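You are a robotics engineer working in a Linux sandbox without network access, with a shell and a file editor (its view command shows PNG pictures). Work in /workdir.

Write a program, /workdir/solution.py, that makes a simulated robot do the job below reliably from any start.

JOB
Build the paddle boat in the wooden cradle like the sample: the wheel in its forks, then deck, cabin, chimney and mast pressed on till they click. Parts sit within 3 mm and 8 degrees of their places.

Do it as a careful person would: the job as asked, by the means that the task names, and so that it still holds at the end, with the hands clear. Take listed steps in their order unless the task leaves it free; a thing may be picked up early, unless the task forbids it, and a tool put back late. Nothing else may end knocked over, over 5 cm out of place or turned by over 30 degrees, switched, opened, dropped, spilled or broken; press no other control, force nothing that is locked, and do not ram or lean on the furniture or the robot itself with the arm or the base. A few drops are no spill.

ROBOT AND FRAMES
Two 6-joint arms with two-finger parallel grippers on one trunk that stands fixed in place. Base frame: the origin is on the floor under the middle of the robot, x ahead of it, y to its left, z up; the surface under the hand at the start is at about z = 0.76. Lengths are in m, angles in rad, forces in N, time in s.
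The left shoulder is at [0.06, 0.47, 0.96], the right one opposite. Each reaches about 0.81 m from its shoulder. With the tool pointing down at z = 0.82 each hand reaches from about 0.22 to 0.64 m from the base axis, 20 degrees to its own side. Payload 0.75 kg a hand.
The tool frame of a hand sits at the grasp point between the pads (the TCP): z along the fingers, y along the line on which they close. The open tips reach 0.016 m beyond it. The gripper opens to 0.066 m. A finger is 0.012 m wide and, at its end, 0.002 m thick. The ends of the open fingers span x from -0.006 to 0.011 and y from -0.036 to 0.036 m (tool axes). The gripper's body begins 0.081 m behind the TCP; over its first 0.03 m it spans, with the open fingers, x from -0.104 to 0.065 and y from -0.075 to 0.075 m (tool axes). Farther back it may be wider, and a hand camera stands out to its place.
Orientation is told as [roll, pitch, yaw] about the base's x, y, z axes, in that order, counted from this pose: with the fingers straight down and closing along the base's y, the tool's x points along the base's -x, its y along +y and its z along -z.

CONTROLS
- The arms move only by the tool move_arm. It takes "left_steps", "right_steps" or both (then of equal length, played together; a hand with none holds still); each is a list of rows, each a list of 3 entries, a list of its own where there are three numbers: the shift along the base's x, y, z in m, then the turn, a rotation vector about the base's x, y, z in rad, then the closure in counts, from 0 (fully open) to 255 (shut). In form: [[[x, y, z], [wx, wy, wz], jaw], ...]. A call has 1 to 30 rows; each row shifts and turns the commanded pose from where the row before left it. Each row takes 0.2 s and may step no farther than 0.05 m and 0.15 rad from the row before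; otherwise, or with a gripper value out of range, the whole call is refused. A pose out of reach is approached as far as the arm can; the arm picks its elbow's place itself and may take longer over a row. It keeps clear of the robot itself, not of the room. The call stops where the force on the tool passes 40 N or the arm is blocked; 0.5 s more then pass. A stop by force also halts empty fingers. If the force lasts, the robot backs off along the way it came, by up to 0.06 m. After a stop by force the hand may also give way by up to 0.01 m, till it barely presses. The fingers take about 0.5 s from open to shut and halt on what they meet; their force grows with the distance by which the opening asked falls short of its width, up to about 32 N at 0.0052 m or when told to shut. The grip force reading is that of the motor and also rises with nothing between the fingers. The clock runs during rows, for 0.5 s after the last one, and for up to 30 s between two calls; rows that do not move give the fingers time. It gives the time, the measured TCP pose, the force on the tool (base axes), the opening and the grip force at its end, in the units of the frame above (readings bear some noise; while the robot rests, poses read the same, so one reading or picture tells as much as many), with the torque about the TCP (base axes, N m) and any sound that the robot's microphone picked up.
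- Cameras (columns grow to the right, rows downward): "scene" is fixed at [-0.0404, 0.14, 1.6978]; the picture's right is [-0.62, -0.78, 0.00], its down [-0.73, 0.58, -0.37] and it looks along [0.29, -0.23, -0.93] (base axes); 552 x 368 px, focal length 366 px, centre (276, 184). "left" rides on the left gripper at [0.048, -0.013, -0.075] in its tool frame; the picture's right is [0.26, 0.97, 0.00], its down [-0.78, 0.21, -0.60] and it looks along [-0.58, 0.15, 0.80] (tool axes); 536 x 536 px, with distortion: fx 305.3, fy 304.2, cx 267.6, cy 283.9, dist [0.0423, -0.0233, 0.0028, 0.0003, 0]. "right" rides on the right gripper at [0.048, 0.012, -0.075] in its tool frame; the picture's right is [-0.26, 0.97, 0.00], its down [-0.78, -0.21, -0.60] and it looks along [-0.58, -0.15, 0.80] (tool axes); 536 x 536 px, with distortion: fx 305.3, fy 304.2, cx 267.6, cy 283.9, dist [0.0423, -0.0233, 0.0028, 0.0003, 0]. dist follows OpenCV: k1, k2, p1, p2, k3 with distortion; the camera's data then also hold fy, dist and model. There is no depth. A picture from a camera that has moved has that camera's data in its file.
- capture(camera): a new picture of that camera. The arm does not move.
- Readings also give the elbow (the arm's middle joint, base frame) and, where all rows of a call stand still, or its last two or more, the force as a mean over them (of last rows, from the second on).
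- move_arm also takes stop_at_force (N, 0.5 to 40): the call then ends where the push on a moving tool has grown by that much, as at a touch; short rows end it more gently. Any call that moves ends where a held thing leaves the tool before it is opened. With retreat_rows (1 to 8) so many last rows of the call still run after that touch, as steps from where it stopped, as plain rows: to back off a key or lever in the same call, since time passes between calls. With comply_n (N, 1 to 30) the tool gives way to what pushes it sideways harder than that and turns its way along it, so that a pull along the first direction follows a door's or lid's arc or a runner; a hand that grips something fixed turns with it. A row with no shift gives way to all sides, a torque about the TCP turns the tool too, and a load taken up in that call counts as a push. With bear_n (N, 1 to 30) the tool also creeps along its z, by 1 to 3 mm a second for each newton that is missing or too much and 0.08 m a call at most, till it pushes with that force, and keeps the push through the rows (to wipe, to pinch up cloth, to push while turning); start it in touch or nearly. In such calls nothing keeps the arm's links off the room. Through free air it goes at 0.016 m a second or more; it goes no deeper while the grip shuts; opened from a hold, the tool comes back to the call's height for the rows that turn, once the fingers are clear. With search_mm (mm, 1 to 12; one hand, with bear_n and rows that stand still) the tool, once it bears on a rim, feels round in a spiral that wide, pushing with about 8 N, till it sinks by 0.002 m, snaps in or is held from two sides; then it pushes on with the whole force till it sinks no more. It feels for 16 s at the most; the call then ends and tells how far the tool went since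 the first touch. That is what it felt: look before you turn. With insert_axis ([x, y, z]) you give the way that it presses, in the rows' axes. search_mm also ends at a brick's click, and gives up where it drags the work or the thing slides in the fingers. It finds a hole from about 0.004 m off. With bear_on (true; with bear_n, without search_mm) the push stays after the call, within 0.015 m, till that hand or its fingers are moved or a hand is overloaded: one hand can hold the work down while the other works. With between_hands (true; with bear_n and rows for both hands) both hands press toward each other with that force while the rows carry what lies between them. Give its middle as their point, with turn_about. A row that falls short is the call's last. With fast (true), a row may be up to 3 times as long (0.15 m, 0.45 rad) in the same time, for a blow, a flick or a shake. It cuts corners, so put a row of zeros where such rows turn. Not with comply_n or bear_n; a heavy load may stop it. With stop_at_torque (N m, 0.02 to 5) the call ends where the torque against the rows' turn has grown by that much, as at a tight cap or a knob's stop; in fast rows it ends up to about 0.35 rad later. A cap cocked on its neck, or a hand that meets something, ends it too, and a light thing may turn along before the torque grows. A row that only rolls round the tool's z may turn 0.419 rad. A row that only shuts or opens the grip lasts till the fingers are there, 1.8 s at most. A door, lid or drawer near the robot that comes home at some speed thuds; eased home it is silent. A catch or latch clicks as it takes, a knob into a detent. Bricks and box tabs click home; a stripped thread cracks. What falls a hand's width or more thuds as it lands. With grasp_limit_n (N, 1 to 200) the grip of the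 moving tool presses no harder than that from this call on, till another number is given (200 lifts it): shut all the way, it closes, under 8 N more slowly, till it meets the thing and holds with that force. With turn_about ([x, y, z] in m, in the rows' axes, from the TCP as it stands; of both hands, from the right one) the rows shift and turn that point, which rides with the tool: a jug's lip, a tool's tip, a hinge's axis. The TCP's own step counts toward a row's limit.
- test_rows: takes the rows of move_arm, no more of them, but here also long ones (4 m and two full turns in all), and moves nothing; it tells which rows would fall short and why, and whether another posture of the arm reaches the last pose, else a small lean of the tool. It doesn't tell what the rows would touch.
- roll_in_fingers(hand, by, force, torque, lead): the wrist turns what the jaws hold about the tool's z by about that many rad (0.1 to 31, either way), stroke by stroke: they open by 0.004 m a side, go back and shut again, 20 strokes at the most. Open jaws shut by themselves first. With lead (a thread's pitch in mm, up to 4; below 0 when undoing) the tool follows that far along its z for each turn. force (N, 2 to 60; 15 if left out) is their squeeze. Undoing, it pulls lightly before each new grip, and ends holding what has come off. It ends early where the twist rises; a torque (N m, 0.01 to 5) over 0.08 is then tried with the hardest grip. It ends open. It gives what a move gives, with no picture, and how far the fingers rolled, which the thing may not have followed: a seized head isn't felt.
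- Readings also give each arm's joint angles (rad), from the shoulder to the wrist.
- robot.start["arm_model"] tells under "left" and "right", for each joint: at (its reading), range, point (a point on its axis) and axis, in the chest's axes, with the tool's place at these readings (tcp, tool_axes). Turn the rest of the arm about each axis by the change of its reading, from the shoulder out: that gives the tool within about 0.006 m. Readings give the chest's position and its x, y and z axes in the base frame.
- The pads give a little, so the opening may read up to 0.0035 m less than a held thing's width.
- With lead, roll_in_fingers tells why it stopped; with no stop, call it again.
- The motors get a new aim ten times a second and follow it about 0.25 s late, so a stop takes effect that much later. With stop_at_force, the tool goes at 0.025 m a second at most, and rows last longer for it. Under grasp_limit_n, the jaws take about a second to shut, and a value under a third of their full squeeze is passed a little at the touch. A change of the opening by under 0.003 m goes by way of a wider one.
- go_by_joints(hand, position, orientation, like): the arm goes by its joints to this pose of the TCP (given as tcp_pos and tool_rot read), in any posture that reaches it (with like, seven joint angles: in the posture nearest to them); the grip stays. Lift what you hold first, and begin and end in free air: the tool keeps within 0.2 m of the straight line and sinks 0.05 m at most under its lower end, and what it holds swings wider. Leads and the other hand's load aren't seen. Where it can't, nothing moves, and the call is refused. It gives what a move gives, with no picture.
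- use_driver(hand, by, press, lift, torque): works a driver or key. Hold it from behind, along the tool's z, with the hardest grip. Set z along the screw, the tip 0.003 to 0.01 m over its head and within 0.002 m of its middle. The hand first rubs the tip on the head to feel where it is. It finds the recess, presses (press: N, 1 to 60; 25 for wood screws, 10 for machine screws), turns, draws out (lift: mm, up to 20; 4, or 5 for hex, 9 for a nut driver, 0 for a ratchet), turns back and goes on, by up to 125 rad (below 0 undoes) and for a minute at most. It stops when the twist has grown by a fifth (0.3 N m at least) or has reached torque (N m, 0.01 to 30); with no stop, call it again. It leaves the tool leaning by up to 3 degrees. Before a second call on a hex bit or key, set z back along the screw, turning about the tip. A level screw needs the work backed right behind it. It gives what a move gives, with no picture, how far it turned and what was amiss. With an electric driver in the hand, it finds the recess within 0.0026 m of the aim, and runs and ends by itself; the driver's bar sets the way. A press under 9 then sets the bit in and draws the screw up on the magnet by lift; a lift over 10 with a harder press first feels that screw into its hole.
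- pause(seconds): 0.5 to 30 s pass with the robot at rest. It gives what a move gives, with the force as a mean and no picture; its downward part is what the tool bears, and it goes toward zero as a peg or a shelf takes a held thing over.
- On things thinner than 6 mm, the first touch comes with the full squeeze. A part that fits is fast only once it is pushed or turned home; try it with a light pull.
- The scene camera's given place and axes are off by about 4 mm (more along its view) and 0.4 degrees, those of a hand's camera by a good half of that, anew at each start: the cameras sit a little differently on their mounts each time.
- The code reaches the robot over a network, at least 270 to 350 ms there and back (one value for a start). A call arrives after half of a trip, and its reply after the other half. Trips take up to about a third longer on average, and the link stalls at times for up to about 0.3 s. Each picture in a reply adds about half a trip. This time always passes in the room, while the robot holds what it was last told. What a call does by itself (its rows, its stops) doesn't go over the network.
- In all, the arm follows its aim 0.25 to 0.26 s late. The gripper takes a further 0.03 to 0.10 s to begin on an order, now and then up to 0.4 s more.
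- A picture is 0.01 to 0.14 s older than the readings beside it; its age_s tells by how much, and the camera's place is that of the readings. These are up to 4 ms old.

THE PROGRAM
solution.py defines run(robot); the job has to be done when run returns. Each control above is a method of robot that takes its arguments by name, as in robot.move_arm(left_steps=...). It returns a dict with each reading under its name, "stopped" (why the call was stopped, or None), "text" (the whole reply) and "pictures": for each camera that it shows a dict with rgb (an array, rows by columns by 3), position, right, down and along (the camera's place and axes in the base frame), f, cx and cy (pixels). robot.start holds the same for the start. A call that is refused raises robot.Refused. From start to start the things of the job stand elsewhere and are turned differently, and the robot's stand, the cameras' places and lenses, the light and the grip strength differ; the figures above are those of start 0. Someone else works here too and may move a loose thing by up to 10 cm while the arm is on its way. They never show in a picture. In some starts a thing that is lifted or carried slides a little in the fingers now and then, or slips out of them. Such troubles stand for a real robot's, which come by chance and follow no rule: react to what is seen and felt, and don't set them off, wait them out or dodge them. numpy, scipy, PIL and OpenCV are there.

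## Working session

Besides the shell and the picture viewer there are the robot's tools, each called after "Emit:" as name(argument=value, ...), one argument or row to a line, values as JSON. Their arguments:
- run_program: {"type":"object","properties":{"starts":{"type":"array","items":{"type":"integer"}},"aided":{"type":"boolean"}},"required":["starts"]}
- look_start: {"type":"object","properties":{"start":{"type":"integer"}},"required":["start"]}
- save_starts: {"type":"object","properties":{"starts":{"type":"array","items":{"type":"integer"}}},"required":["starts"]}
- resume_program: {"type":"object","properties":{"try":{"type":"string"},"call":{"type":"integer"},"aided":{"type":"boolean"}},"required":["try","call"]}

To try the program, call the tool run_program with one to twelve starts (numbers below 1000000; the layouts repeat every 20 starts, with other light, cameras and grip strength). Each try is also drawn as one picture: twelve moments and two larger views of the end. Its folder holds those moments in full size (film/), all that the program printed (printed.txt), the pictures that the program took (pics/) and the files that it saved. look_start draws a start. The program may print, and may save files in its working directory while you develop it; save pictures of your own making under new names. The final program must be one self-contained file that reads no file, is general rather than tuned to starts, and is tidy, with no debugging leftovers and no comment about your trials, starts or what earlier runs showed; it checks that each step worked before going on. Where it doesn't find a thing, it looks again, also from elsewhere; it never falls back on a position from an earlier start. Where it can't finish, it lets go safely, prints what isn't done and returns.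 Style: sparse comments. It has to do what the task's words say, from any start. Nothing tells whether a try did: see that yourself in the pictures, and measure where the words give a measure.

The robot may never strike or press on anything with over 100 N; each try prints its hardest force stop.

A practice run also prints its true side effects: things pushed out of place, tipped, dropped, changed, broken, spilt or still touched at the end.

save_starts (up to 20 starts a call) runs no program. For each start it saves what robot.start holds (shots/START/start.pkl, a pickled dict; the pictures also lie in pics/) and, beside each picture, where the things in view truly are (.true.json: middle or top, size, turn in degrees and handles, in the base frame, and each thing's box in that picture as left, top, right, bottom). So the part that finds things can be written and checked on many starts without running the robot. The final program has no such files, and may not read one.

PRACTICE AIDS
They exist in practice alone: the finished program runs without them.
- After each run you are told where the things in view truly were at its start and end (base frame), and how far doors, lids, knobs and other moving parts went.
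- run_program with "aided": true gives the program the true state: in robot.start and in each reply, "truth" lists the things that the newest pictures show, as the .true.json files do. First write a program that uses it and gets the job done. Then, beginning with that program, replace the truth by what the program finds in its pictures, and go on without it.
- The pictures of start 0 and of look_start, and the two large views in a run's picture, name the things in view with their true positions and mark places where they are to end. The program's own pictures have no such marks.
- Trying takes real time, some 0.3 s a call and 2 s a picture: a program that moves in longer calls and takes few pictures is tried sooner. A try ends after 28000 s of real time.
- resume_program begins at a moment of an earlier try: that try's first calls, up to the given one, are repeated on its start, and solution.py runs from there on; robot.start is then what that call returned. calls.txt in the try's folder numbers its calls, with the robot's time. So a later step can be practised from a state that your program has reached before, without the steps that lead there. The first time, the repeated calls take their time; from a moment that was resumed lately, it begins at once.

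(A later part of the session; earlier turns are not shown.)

```bash
cd /workdir; wc -l src/*.py dev/log.py; cat src/a_geom.py src/b_parts.py src/c_view.py
```

```text
   319 src/a_geom.py
   221 src/b_parts.py
   322 src/c_view.py
   297 src/d_arm.py
   463 src/e_world.py
   202 src/f_plan.py
   434 src/g_job.py
   110 dev/log.py
  2368 total
"""Builds the paddle boat in its cradle. Lengths are in mm, poses are 4 x 4 matrices."""
import copy
import functools
import itertools

import cv2
import numpy as np
from scipy.spatial import ConvexHull
from scipy.spatial.transform import Rotation

cv2.setNumThreads(1)
ORIGIN, UP = np.zeros(3), np.array([0.0, 0.0, 1.0])
DEG = np.pi / 180


# ---------------------------------------------------------------- poses

def rot(v):
    return cv2.Rodrigues(np.asarray(v, float))[0]


def rotvec(R):
    return Rotation.from_matrix(R[:3, :3]).as_rotvec()


def rot_x(a):
    return rot([a, 0, 0])


def rot_y(a):
    return rot([0, a, 0])


def rot_z(a):
    return rot([0, 0, a])


def pose(R=None, p=(0, 0, 0)):
    T = np.eye(4)
    if R is not None:
        T[:3, :3] = R
    T[:3, 3] = p
    return T


def shift(x=0.0, y=0.0, z=0.0):
    return pose(None, (x, y, z))


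def inv(T):
    return pose(T[:3, :3].T, -T[:3, :3].T @ T[:3, 3])


def apply(T, P):
    return np.asarray(P, float) @ T[:3, :3].T + T[:3, 3]


def unit(v):
    v = np.asarray(v, float)
    return v / np.maximum(np.linalg.norm(v, axis=-1, keepdims=True), 1e-12)


def norm(v):
    return float(np.linalg.norm(v))


def wrap(a):
    return (a + np.pi) % (2 * np.pi) - np.pi


def heading(T):
    return float(np.arctan2(T[1, 0], T[0, 0]))


def angle_between(a, b):
    return float(np.arccos(np.clip(unit(a) @ unit(b), -1, 1)))


def cross(a, b):
    return np.array([a[1] * b[2] - a[2] * b[1], a[2] * b[0] - a[0] * b[2], a[0] * b[1] - a[1] * b[0]])


def turn_about(axis, a, b):
    """The angle about the axis from a to b."""
    return float(np.arctan2(axis @ cross(a, b), a @ b - (a @ axis) * (b @ axis)))


def turn_onto(a, b):
    """The least rotation that takes direction a to direction b."""
    axis = np.cross(a, b)
    if norm(axis) < 1e-9:
        axis = np.cross(a, [0.3, 0.5, 0.8])
    return rot(unit(axis) * angle_between(a, b))


def nudged(T, d):
    """T shifted by d[:3] and turned about its own origin by d[3:], in the outer frame's axes."""
    return pose(rot(d[3:6]) @ T[:3, :3], T[:3, 3] + d[:3])


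def gap(A, B):
    """The nudge that takes B to A."""
    return np.r_[A[:3, 3] - B[:3, 3], rotvec(A[:3, :3] @ B[:3, :3].T)]


def both_ways(T):
    """Takes nudges from the axes of T to the outer ones."""
    return np.kron(np.eye(2), T[:3, :3])


def lever(r):
    """Takes a nudge about one point to the nudge about a point r from it."""
    out = np.eye(6)
    out[:3, 3:] = np.cross(r, np.eye(3))
    return out


def firmness(shifts, degrees):
    """The inverse covariance of a pose that is known to within these amounts."""
    return np.diag(np.r_[np.ones(3) * shifts, np.ones(3) * degrees * DEG] ** -2.0)


# ---------------------------------------------------------------- shapes

class Solid:
    """A convex piece of a part, with its sharp edges."""

    def __init__(self, corners, colour, edges=None):
        self.corners = np.asarray(corners, float)
        self.colour = colour
        self.cone, self.bevel = None, 0.0
        eq = ConvexHull(self.corners).equations
        self.planes = eq[np.unique(np.round(eq, 4) + 0.0, axis=0, return_index=True)[1]]
        self.edges = np.zeros((0, 2, 3)) if edges is None else np.asarray(edges, float)

    def moved(self, T):
        out = rounded(Solid(apply(T, self.corners), self.colour, apply(T, self.edges)), self.bevel)
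        if self.cone:
            out.cone = (T @ self.cone[0],) + self.cone[1:]
        return out

    def bulges(self, points):
        """For points on the edges: the way to each from the axis of its rounding."""
        depth, normals = points @ self.planes[:, :3].T + self.planes[:, 3], self.planes[:, :3]
        a = normals[depth.argmax(1)]
        b = normals[np.where(a @ normals.T < 0.9, depth, -1e6).argmax(1)]
        return self.bevel * (a + b) / np.maximum(1 + (a * b).sum(1), 0.3)[:, None]


def rounded(solid, radius):
    solid.bevel = radius
    return solid


def loop_edges(ring):
    return np.stack([ring, np.roll(ring, -1, 0)], 1)


def loft(lower, upper, colour):
    lower, upper = np.asarray(lower, float), np.asarray(upper, float)
    edges = np.concatenate([loop_edges(lower), loop_edges(upper), np.stack([lower, upper], 1)])
    return Solid(np.r_[lower, upper], colour, edges)


def at_height(outline, z):
    return np.c_[np.asarray(outline, float), np.full(len(outline), float(z))]


def prism(outline, z0, z1, colour):
    return loft(at_height(outline, z0), at_height(outline, z1), colour)


def rectangle(x0, x1, y0, y1):
    return np.array([[x0, y0], [x1, y0], [x1, y1], [x0, y1]], float)


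def inset(outline, d):
    along = unit(np.roll(outline, -1, 0) - outline)
    after = np.c_[-along[:, 1], along[:, 0]]
    before = np.roll(after, 1, 0)
    return outline + d * (after + before) / (1 + (after * before).sum(1))[:, None]


def box(x0, x1, y0, y1, z0, z1, colour):
    return prism(rectangle(x0, x1, y0, y1), z0, z1, colour)


def circle(r, x=0.0, y=0.0, n=24):
    a = np.arange(n) * 2 * np.pi / n
    return np.c_[x + r * np.cos(a), y + r * np.sin(a)]


def ring_edges(r, z, x=0.0, y=0.0, n=24):
    return loop_edges(at_height(circle(r / np.cos(np.pi / n), x, y, n), z))


def cylinder(r, z0, z1, colour, r1=None):
    r1 = r if r1 is None else r1
    n = 32 if r > 12 else 20
    corners = np.r_[at_height(circle(r, n=16), z0), at_height(circle(r1, n=16), z1)]
    out = Solid(corners, colour, np.r_[ring_edges(r, z0, n=n), ring_edges(r1, z1, n=n)])
    out.cone = (np.eye(4), r, z0, r1, z1)
    return out


def blank(solid):
    """The solid without edges: it hides what is behind it, but is not sought in pictures."""
    return Solid(solid.corners, solid.colour)


class Shape:
    """A union of convex solids with marks (flat edges on its faces), sampled along its edges."""

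    def __init__(self, solids, marks=(), step=2.0):
        self.solids, self.marks, self.step = list(solids), list(marks), step
        most = max(len(s.planes) for s in self.solids)
        self.planes = np.array([np.r_[s.planes, np.repeat(s.planes[:1], most - len(s.planes), 0)]
                                for s in self.solids], np.float32)
        self.corners = np.concatenate([s.corners for s in self.solids])
        self.low, self.high = self.corners.min(0), self.corners.max(0)
        self.middle = (self.low + self.high) / 2
        self.radius = float(np.linalg.norm(self.corners - self.middle, axis=1).max())
        groups = [(s.edges, s.colour) for s in self.solids] + self.marks
        edges = np.concatenate([e for e, _ in groups])
        length = np.linalg.norm(edges[:, 1] - edges[:, 0], axis=1)
        counts = np.maximum(1, np.round(length / step)).astype(int)
        index = np.repeat(np.arange(len(edges)), counts)
        share = np.concatenate([(np.arange(c) + 0.5) / c for c in counts])[:, None]
        points = edges[index, 0] * (1 - share) + edges[index, 1] * share
        along = unit(edges[index, 1] - edges[index, 0])
        colour = np.concatenate([[c] * len(e) for e, c in groups])[index]
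        owner = np.repeat(np.arange(len(groups)), [len(e) for e, _ in groups])[index]
        filled = self.filled(points, along)
        keep = (owner >= len(self.solids)) | (filled < 0.44) | ((filled > 0.6) & (filled < 0.9))
        bulge, bevel = np.zeros_like(points), np.zeros(len(points))
        for k, s in enumerate(self.solids):
            own = (owner == k) & (filled < 0.44)
            bulge[own], bevel[own] = s.bulges(points[own]), s.bevel
        self.points, self.along, self.colour, self.bulge, self.bevel = (
            a[keep] for a in (points, along, colour, bulge, bevel))
        self.cones = [s for s in self.solids if s.cone]
        self.cone_counts = [max(1, int(abs(s.cone[4] - s.cone[2]) / step * 1.3)) for s in self.cones]
        spots = np.concatenate([self.corners] + [self.samples(eye)[0] for eye in 1000 * np.eye(3)])
        self.spots = spots[np.unique(np.round(spots / 4), axis=0, return_index=True)[1]]

    def depth(self, P):
        """About how far each point lies outside the shape; below zero within it."""
        P = np.asarray(P, np.float32)
        return ((self.planes[..., :3] @ P.T) + self.planes[..., 3:]).max(1).min(0)

    def filled(self, points, along):
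        """The share of a small ring round each edge point that lies within the shape."""
        a = unit(np.cross(along, [0.31, 0.53, 0.79]))
        b = np.cross(along, a)
        turns = (np.arange(24) + 0.37) * np.pi / 12
        return np.mean([self.depth(points + 0.6 * (np.cos(t) * a + np.sin(t) * b)) < 0.02 for t in turns], 0)

    def samples(self, eye):
        """Points on the edges and on the round pieces' outlines as seen from eye."""
        points, along, colour = [self.points], [self.along], [self.colour]
        for s, n in zip(self.cones, self.cone_counts):
            T, r0, z0, r1, z1 = s.cone
            e = apply(inv(T), eye)
            share = (np.arange(n) + 0.5) / n
            reach = (r0 + (r1 - r0) * (e[2] - z0) / (z1 - z0)) / max(np.hypot(e[0], e[1]), 1e-6)
            for side in (-1, 1):
                a = np.arctan2(e[1], e[0]) + side * np.arccos(np.clip(reach, -1, 1))
                d = np.array([np.cos(a), np.sin(a), 0])
                p0, p1 = apply(T, d * r0 + UP * z0), apply(T, d * r1 + UP * z1)
                points.append(p0 + share[:, None] * (p1 - p0))
                along.append(np.tile(unit(p1 - p0), (n, 1)))
                colour.append(np.full(n, s.colour))
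        return np.concatenate(points), np.concatenate(along), np.concatenate(colour)

    def rounding(self, eye, count):
        """How the rounding of the edges shifts the samples' outline as seen from eye."""
        across = unit(np.cross(self.along, self.points - eye))
        out = (self.bulge * across).sum(1)
        shifts = -across * (np.sign(out) * np.maximum(np.abs(out) - self.bevel, 0))[:, None]
        return np.r_[shifts, np.zeros((count - len(shifts), 3))]

    def first_hit(self, eye, targets, shrink=0.0):
        """For rays from eye: the share of the way to each target at which the shape is met, and its solid."""
        d = (targets - eye).astype(np.float32)
        start = (self.planes[..., :3] @ eye.astype(np.float32) + self.planes[..., 3] + shrink)[..., None]
        rate = self.planes[..., :3] @ d.T
        rate[np.abs(rate) < 1e-6] = 1e-6
        t = -start / rate
        enter = np.where(rate < 0, t, 0).max(1)
        leave = np.where(rate > 0, t, 1e6).min(1)
        enter[enter >= leave] = np.inf
        return enter.min(0), enter.argmin(0)

    def moved(self, T):
        return [s.moved(T) for s in self.solids], [(apply(T, e), c) for e, c in self.marks]


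def distance(a, A, b, B):
    """About how far apart two shapes are at these poses; zero where they overlap, and rough from 30 on."""
    rough = norm(apply(A, a.middle) - apply(B, b.middle)) - a.radius - b.radius
    if rough > 30:
        return rough
    least, T = 30.0, inv(B) @ A
    for first, second, T in ((a, b, T), (b, a, inv(T))):
        P = apply(T, first.spots)
        P = P[((P > second.low - least) & (P < second.high + least)).all(1)]
        if len(P):
            least = min(least, max(float(second.depth(P).min()), 0.0))
    return least


def joined(items, step=2.0):
    """One shape of several, each given with its pose."""
    solids, marks = [], []
    for shape, T in items:
        s, m = shape.moved(T)
        solids += s
        marks += m
    return Shape(solids, marks, step)


# ---------------------------------------------------------------- the things

RED, GREEN, YELLOW, BLUE, ORANGE, PURPLE, WOOD, BLACK = range(8)
# hue, its spread below and above, least saturation
HUES = {RED: (0, 22, 10, 0.25), GREEN: (133, 33, 28, 0.22), YELLOW: (47, 7, 19, 0.33), BLUE: (218, 17, 20, 0.24),
        ORANGE: (19, 8, 6, 0.27), PURPLE: (272, 25, 28, 0.2), WOOD: (33, 8, 8, 0.28)}
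TABLE = 760.0
PLATE = 10.0
# The boat's frame: x towards the bow, origin in the middle of the hull's bottom.
OUTLINE = np.array([[-40.4, -27], [34.7, -27], [61, -17.8], [79.5, 0], [61, 17.8], [34.7, 27], [-40.4, 27]])
RIM, DECK_TOP, SLOT_X, SLOT_Z = 27.8, 33.7, -63.6, 18.7
CHIMNEY_X, CABIN_X, MAST_X = -25.5, 10.65, 48.8


def hull_shape():
    inner = inset(OUTLINE, 2.65)
    solids = [loft(at_height(inset(OUTLINE, 3.15), 0), at_height(OUTLINE, 5.3), RED)]
    solids += [prism([OUTLINE[k - 1], OUTLINE[k], inner[k], inner[k - 1]], 5.3, RIM, RED) for k in range(7)]
    for y0, y1 in ((27, 21.25), (-27, -21.25)):
        solids.append(box(-79.5, -40.4, y0, y1, 8.0, SLOT_Z, RED))
        for end, way in ((-79.5, -1), (-40.4, 1)):
            x = SLOT_X + 3.4 * way
            side = [(end, SLOT_Z), (x, SLOT_Z), (x, RIM - 1.6), (x + 1.6 * way, RIM), (end, RIM)]
            solids.append(loft([(x, y0, z) for x, z in side], [(x, y1, z) for x, z in side], RED))
    return Shape(solids, step=2.5)


def deck_shape():
    plug = inset(OUTLINE, 3.0)
    solids = [prism(OUTLINE, -5.3, 0, YELLOW), prism(plug, -10.6, -5.3, YELLOW),
              loft(at_height(inset(OUTLINE, 5.1), -12.7), at_height(plug, -10.6), YELLOW),
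              box(-79.5, -40.4, 21.3, 27, -5.3, 0, YELLOW), box(-79.5, -40.4, -27, -21.3, -5.3, 0, YELLOW)]
    socket = at_height(rectangle(CABIN_X - 10.76, CABIN_X + 10.76, -8.66, 8.66), 0)
    holes = [ring_edges(4.6, 0, CHIMNEY_X), ring_edges(3.6, 0, MAST_X), loop_edges(socket)]
    return Shape(solids, [(edges, YELLOW) for edges in holes], step=2.5)


def wheel_shape():
    solids = [blank(cylinder(16.8, -15.3, 15.3, GREEN))]
    for s in (1, -1):
        solids += [cylinder(19.1, s * 15.3, s * 17.3, GREEN), cylinder(6.4, s * 17.3, s * 19.9, GREEN),
                   cylinder(2.4, s * 19.9, s * 28, GREEN)]
    return Shape(solids, step=1.5)


def cabin_shape():
    plug, windows = rectangle(-10.1, 10.1, -8.2, 8.2), []
    for k, s in itertools.product(range(4), (1, -1)):
        out, half = ((18, 15.8), (15.8, 18))[k % 2]
        a, b, low, high = 0.178 * half, 0.855 * half, 8.3, 20.0
        lines = [[(out, s * (a + 2), z), (out, s * (b - 2), z)] for z in (low, high)]
        lines += [[(out, s * y, low + 2), (out, s * y, high - 2)] for y in (a, b)]
        windows.append((np.array(lines) @ rot_z(k * np.pi / 2).T, BLUE))
    return Shape([rounded(box(-18, 18, -15.8, 15.8, 0, 26.9, BLUE), 0.8),
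                  rounded(box(-20, 20, -18, 18, 26.9, 29.5, BLUE), 0.8),
                  prism(plug, -3.8, 0, BLUE),
                  loft(at_height(inset(plug, 1.5), -5.8), at_height(plug, -3.8), BLUE)], windows, 1.5)


def chimney_shape():
    return Shape([cylinder(8.75, 0, 30.3, ORANGE), cylinder(9.3, 30.3, 38.3, BLACK),
                  cylinder(3.4, -5.5, 0, ORANGE)], step=1.2)


def mast_shape():
    flag = [(0, 36.6), (-26.2, 47.6), (0, 58.6)]
< truncated lines 398-586 >
...op > 75)]
        if len(pale) < 200:
            return rgb
        white = np.median(pale[pale.sum(1) >= np.median(pale.sum(1))], 0)
        return rgb * (200 / white).astype(np.float32)

    def likeness(self, colour):
        """How much each pixel looks like this colour, from 0 to 1."""
        if colour not in self.maps:
            h, s, v = self.hsv[..., 0], self.hsv[..., 1], self.hsv[..., 2]
            if colour == BLACK:
                out = ramp(-v, -0.43, -0.33) * ramp(-s * v, -0.09, -0.05)
            else:
                hue, below, above, sat = HUES[colour]
                d = (h - 10 * (np.minimum(s, 1) - 0.5) - hue + 180) % 360 - 180
                out = (ramp(d, -below - 3, -below + 3) * ramp(-d, -above - 3, -above + 3)
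                       * ramp(s, sat - 0.08, sat + 0.08) * ramp(s * v, 0.035, 0.07))
            self.maps[colour] = out.astype(np.float32)
        return self.maps[colour]

    def project(self, P):
        """Pixels of points given in the camera's frame."""
        z = np.maximum(P[..., 2], 1.0)
        x, y = np.clip(P[..., 0] / z, -1.6, 1.6), np.clip(P[..., 1] / z, -1.6, 1.6)
        k1, k2, p1, p2 = self.dist[:4]
        r2 = x * x + y * y
        near = np.minimum(r2, 2.0)
        k = 1 + k1 * near + k2 * near * near
        return np.stack([x * k + 2 * p1 * x * y + p2 * (r2 + 2 * x * x),
                         y * k + p1 * (r2 + 2 * y * y) + 2 * p2 * x * y], -1) * self.f + self.centre

    def rays(self, pixels):
        K = np.array([[self.f[0], 0, self.centre[0]], [0, self.f[1], self.centre[1]], [0, 0, 1]])
        xy = cv2.undistortPoints(np.asarray(pixels, float).reshape(-1, 1, 2), K, self.dist).reshape(-1, 2)
        return np.c_[xy, np.ones(len(xy))]

    def on_level(self, pixels, z):
        """Where the pixels' rays meet the level z."""
        d = self.rays(pixels) @ self.pose[:3, :3].T
        return self.pose[:3, 3] + d * ((z - self.pose[2, 3]) / np.minimum(d[:, 2], -1e-3))[:, None]

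    def pixels(self, P):
        return self.project(apply(inv(self.pose), P))

    def within(self, uv, margin=3):
        return ((uv[..., 0] > margin) & (uv[..., 0] < self.width - 1 - margin)
                & (uv[..., 1] > margin) & (uv[..., 1] < self.height - 1 - margin))

    def paint(self, solids, T, corner=(0, 0), size=None, scale=1.0):
        """Draws solids at the pose T: each pixel holds the colour's number plus one."""
        out = np.zeros(size or (self.height, self.width), np.uint8)
        P = apply(inv(self.pose) @ T, np.concatenate([s.corners for s in solids]))
        uv = np.round(((self.project(P) + 0.5 - corner) * scale - 0.5) * 8).astype(np.int32)
        ends = np.cumsum([0] + [len(s.corners) for s in solids])
        depth = np.add.reduceat(P[:, 2], ends[:-1]) / np.diff(ends)
        for k in np.argsort(-depth):
            if depth[k] > 0:
                cv2.fillConvexPoly(out, cv2.convexHull(uv[ends[k]:ends[k + 1]]), solids[k].colour + 1, shift=3)
        return out

    def pixels_per_mm(self, point):
        return self.f[0] / max(apply(inv(self.pose), point)[2], 20.0)


def grown(mask, r):
    r = max(int(round(r)), 1)
    return cv2.dilate((mask > 0).astype(np.uint8), cv2.getStructuringElement(cv2.MORPH_ELLIPSE, (2 * r + 1,) * 2))


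def sample(image, uv):
    uv = uv.astype(np.float32)
    return cv2.remap(image, uv[..., 0], uv[..., 1], cv2.INTER_LINEAR, borderMode=cv2.BORDER_REPLICATE)


class Outline:
    """The edge points of a shape that a view shows, for a pose T in the camera's frame."""

    def __init__(self, view, shape, T, others=()):
        self.view = view
        eye = inv(T)[:3, 3]
        points, along, colour = shape.samples(eye)
        P = apply(T, points)
        uv = view.project(P)
        index = np.flatnonzero((P[:, 2] > 15) & view.within(uv))
        if len(index):
            index = index[view.blind[uv[index, 1].astype(int), uv[index, 0].astype(int)] == 0]
        if len(index):
            index = index[shape.first_hit(eye, points[index], 0.12)[0] > 1 - 0.7 / P[index, 2]]
        for other, To in others:
            if len(index):
                back = inv(To)
                index = index[other.first_hit(back[:3, 3], apply(back, P[index]), -0.3)[0] > 1 - 2.5 / P[index, 2]]
        across = np.cross(along[index], unit(points[index] - eye))
        index, across = (a[np.linalg.norm(across, axis=1) > 0.25] for a in (index, across))
        self.index, self.points = index, points[index]
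        self.colour = colour[index]
        self.rim = np.zeros(len(index), bool)
        self.normal = np.zeros((len(index), 2))
        self.uv = uv[index]
        if not len(index):
            return
        across = unit(across) * (1.5 * P[index, 2] / view.f[0])[:, None]
        colours = np.array([s.colour for s in shape.solids])
        sides = []
        for sign in (1, -1):
            t, which = shape.first_hit(eye, self.points + sign * across)
            sides.append(np.where(np.isfinite(t), colours[which], -1))
        flip = (sides[0] == self.colour) & (sides[1] != self.colour)
        self.rim = (sides[0] == self.colour) != (sides[1] == self.colour)
        across[flip] *= -1
        tangent = unit(view.project(apply(T, self.points + 0.2 * along[index])) - self.uv)
        self.normal = np.c_[-tangent[:, 1], tangent[:, 0]]
        outward = view.project(apply(T, self.points + across)) - self.uv
        self.normal *= np.sign((self.normal * outward).sum(1) + 1e-9)[:, None]
        self.points += shape.rounding(eye, len(points))[index]
        self.uv = view.project(apply(T, self.points))

    def match(self, reach, inner=True):
        """Seeks each point's edge along its normal. Sets the places found and their weights."""
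        view, n = self.view, len(self.index)
        self.found, self.weight, self.offset = self.uv.copy(), np.zeros(n), np.zeros(n)
        if not n:
            return self
        pitch = 0.5 if reach < 6 else 1.0
        s = np.arange(-reach - 3, reach + 3.01, pitch)
        line = self.uv[:, None] + s[None, :, None] * self.normal[:, None]
        side = np.c_[-self.normal[:, 1], self.normal[:, 0]][:, None]
        rgb = sum(sample(view.smooth, line + k * side) for k in (-1.2, 0, 1.2)) / 3
        like = np.zeros((n, len(s)), np.float32)
        for c in np.unique(self.colour):
            like[self.colour == c] = sample(view.likeness(c), line[self.colour == c])
        hidden = sample(view.blind, line).astype(bool) | ~view.within(line, 0)
        a, b = int(round(1 / pitch)), int(round(2.5 / pitch))
        mid = slice(b, len(s) - b)
        slope = np.linalg.norm(np.roll(rgb, -a, 1) - np.roll(rgb, a, 1), axis=2)
        peak = ((slope >= np.roll(slope, 1, 1)) & (slope > np.roll(slope, -1, 1)))[:, mid]
        inside, outside = like[:, :-2 * b], like[:, 2 * b:]
        level = slope[:, mid] / (12 + 0.15 * np.linalg.norm(rgb[:, mid], axis=2))
        strength = np.minimum(level, 1.0)
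        rim = strength * np.clip(inside - outside + 0.15 * inside, 0, 1) * (0.8 + 0.05 * np.minimum(level, 4))
        rim = np.maximum(rim, 0.25 * strength * (1 - outside) * (level > 0.4) * inner)
        crease = 0.5 * strength * (0.5 + 0.5 * np.maximum(inside, outside)) * (level > 0.2) * inner
        score = np.where(self.rim[:, None], rim, crease) * peak * ~hidden[:, mid] * (np.abs(s[mid]) <= reach)
        best = (score * np.exp(-0.5 * (s[mid] / (0.7 * reach)) ** 2)).argmax(1)
        rows = np.arange(n)
        lo, top, hi = (slope[rows, best + b + k] for k in (-1, 0, 1))
        self.offset = s[best + b] + pitch * np.clip(0.5 * (lo - hi) / np.minimum(lo - 2 * top + hi, -1e-6), -1, 1)
        self.found = self.uv + self.offset[:, None] * self.normal
        self.weight = np.where(score[rows, best] > 0.08, score[rows, best], 0)
        return self

    def misses(self, T):
        return ((self.view.project(apply(T, self.points)) - self.found) * self.normal).sum(1)

    def slopes(self, T):
        """How the misses change with a nudge of T."""
        P = apply(T, self.points)
        g = np.stack([((self.view.project(P + 0.01 * e) - self.view.project(P)) * self.normal).sum(1) / 0.01
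                      for e in np.eye(3)], 1)
        return np.c_[g, np.cross(P - T[:3, 3], g)]


class Fit:
    """A shape's pose, drawn onto the edges in one or more views.

    firm is the inverse covariance of the first guess; others are shapes, with their poses, that may hide it.
    """

    def __init__(self, views, shape, T, firm, reaches=(8, 5, 3, 2), others=()):
        anchor, swell = T, 0.0
        self.info = np.zeros((6, 6))
        for reach in reaches:
            lines = [self.outline(view, shape, T, others).match(reach, inner=reach < 5) for view in views]
            if sum(np.count_nonzero(line.weight) for line in lines) < 6:
                break
            for k in range(4):
                H, g = np.zeros((7, 7)), np.zeros(7)
                for line in lines:
                    seen = inv(line.view.pose) @ T
                    r = line.misses(seen) + swell * line.rim
                    w = line.weight / (1 + (r / max(0.45, reach / (2.0 + k))) ** 2) ** 2 / max(0.7, reach / 3) ** 2
                    J = np.c_[line.slopes(seen) @ both_ways(line.view.pose).T, line.rim]
                    H += J.T @ (J * w[:, None])
                    g += J.T @ (w * r)
                H[6, 6] += SWELL ** -2
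                g[6] += swell * SWELL ** -2
                self.info = H[:6, :6] - np.outer(H[:6, 6], H[6, :6]) / H[6, 6]
                H[:6, :6] += firm
                g[:6] += firm @ gap(T, anchor)
                d = -np.linalg.solve(H, g)
                T, swell = nudged(T, d), swell + d[6]
        self.pose = T
        self.lines = [self.outline(view, shape, T, others).match(2.5) for view in views]
        rim = np.concatenate([line.rim for line in self.lines])
        hit = np.concatenate([(line.weight > 0.12) & (np.abs(line.offset) < 1.3) for line in self.lines])
        self.count, self.expected = int((hit & rim).sum()), int(rim.sum())
        self.share = self.count / max(self.expected, 1)
        self.merit = self.count - 0.7 * (self.expected - self.count)
        self.inner = int((hit & ~rim).sum()) / max(int((~rim).sum()), 10)

    @staticmethod
    def outline(view, shape, T, others):
        back = inv(view.pose)
        return Outline(view, shape, back @ T, [(other, back @ To) for other, To in others])


class Patch:
    """The piece of a view around a point, as far as it has a thing's colours."""

    def __init__(self, view, thing, point, hidden, seed=None):
        self.view, self.thing = view, thing
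        radius = thing.shape.radius * view.pixels_per_mm(point)
        self.scale = min(1.0, 45 / radius)
        self.margin = int(0.5 * radius * self.scale) + 2
        half = int(1.9 * radius + 6)
        self.corner = np.round(view.pixels(point)).astype(int) - half
        self.size = (int(2 * half * self.scale),) * 2
        warp = np.c_[np.eye(2), 0.5 - self.corner] * self.scale - [[0, 0, 0.5]]

        def cut(image):
            image = cv2.GaussianBlur(image.astype(np.float32), (0, 0), 0.35 / self.scale)
            return cv2.warpAffine(image, warp, self.size)

        self.free = cut(hidden == 0)
        self.like = {c: cut(view.likeness(c)) * self.free for c in thing.colours}
        self.total = {c: float((like * (1 if seed is None else cut(seed))).sum()) for c, like in self.like.items()}
        self.total.pop(BLACK, None)

    def paint(self, T):
        return self.view.paint(self.thing.shape.solids, T, self.corner, self.size, self.scale)

    def overlap(self, T):
        """How well the thing at T covers its colour, from 0 to 1, and the share of it that is in sight."""
        labels = self.paint(T)
        own = np.isin(labels, np.add(self.thing.colours, 1))
        common = {c: like[labels == c + 1].sum() for c, like in self.like.items()}
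        seen, left = self.free[own].sum(), sum(max(total - common[c], 0) for c, total in self.total.items())
        return sum(common.values()) / max(seen + left, 1), seen / max(own.sum(), 1)

    def slide(self, T):
        """Shifts the thing over the table to where it covers its colour best."""
        m = self.margin
        labels = self.paint(T)[m:-m, m:-m]
        masks = {c: (labels == c + 1).astype(np.float32) for c in self.like}
        common = {c: cv2.matchTemplate(self.like[c], masks[c], cv2.TM_CCORR) for c in masks}
        left = sum(np.maximum(total - common[c], 0) for c, total in self.total.items())
        whole = sum(masks.values())
        seen = cv2.matchTemplate(self.free, whole, cv2.TM_CCORR)
        score = sum(common.values()) / (0.9 * seen + 0.1 * whole.sum() + left + 1)
        dy, dx = np.unravel_index(score.argmax(), score.shape)
        middle = self.thing.middle(T)
        moved = self.view.on_level([self.view.pixels(middle) + np.array([dx - m, dy - m]) / self.scale], middle[2])
        return float(score[dy, dx]), shift(*(moved[0] - middle)) @ T


def blobs(view, thing, hidden, level):
    """Spots of the thing's colours that are big enough: their places on the level and their masks."""
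    like = sum(view.likeness(c) for c in thing.colours if c != BLACK) * (hidden == 0)
    scale = view.pixels_per_mm(view.on_level([view.centre], level)[0])
    count, labels = cv2.connectedComponents(grown(like > 0.5, min(3 * scale, 4)))
    weights = np.bincount(labels.ravel(), like.ravel(), count)
    out = []
    for k in [k for k in np.argsort(-weights) if k and weights[k] > 5][:60]:
        rows, columns = np.nonzero((labels == k) & (like > 0.5))
        point = view.on_level([(columns.mean(), rows.mean())], level)[0]
        if 0.02 < weights[k] / (thing.shape.radius * view.pixels_per_mm(point)) ** 2 < 12:
            out.append((point, labels == k))
    return out


def guesses(view, thing, point, seed, hidden, level, rests=None):
    """Poses in which the thing would make this spot of colour, each with its score, best first."""
    patch = Patch(view, thing, point, hidden, grown(seed, 8 * view.pixels_per_mm(point)))
    pixel, out = view.pixels(point), []
    for R in thing.rests[:rests]:
        height = thing.middle(thing.resting(R, 0, 0, level))[2]
        x, y = view.on_level([pixel], height)[0, :2]
        upright = abs(R[2, 2]) > 0.99
        turns = 1 if upright and thing.round else 24 // len(thing.twins) if upright else 24
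        tried = [patch.slide(thing.resting(rot_z(k * 15 * DEG) @ R, x, y, level)) for k in range(turns)]
        peaks = [t for k, t in enumerate(tried) if t[0] >= max(tried[k - 1][0], tried[(k + 1) % turns][0])]
        for _, T in sorted(peaks, key=lambda t: -t[0])[:2]:
            for step in (6, 3):
                spun = [thing.resting(rot_z(a * DEG) @ T[:3, :3], *thing.middle(T)[:2], level) for a in (0, -step, step)]
                score, T = max((patch.slide(S) for S in spun), key=lambda t: t[0])
            out.append((score, T))
    return sorted(out, key=lambda t: -t[0])
```

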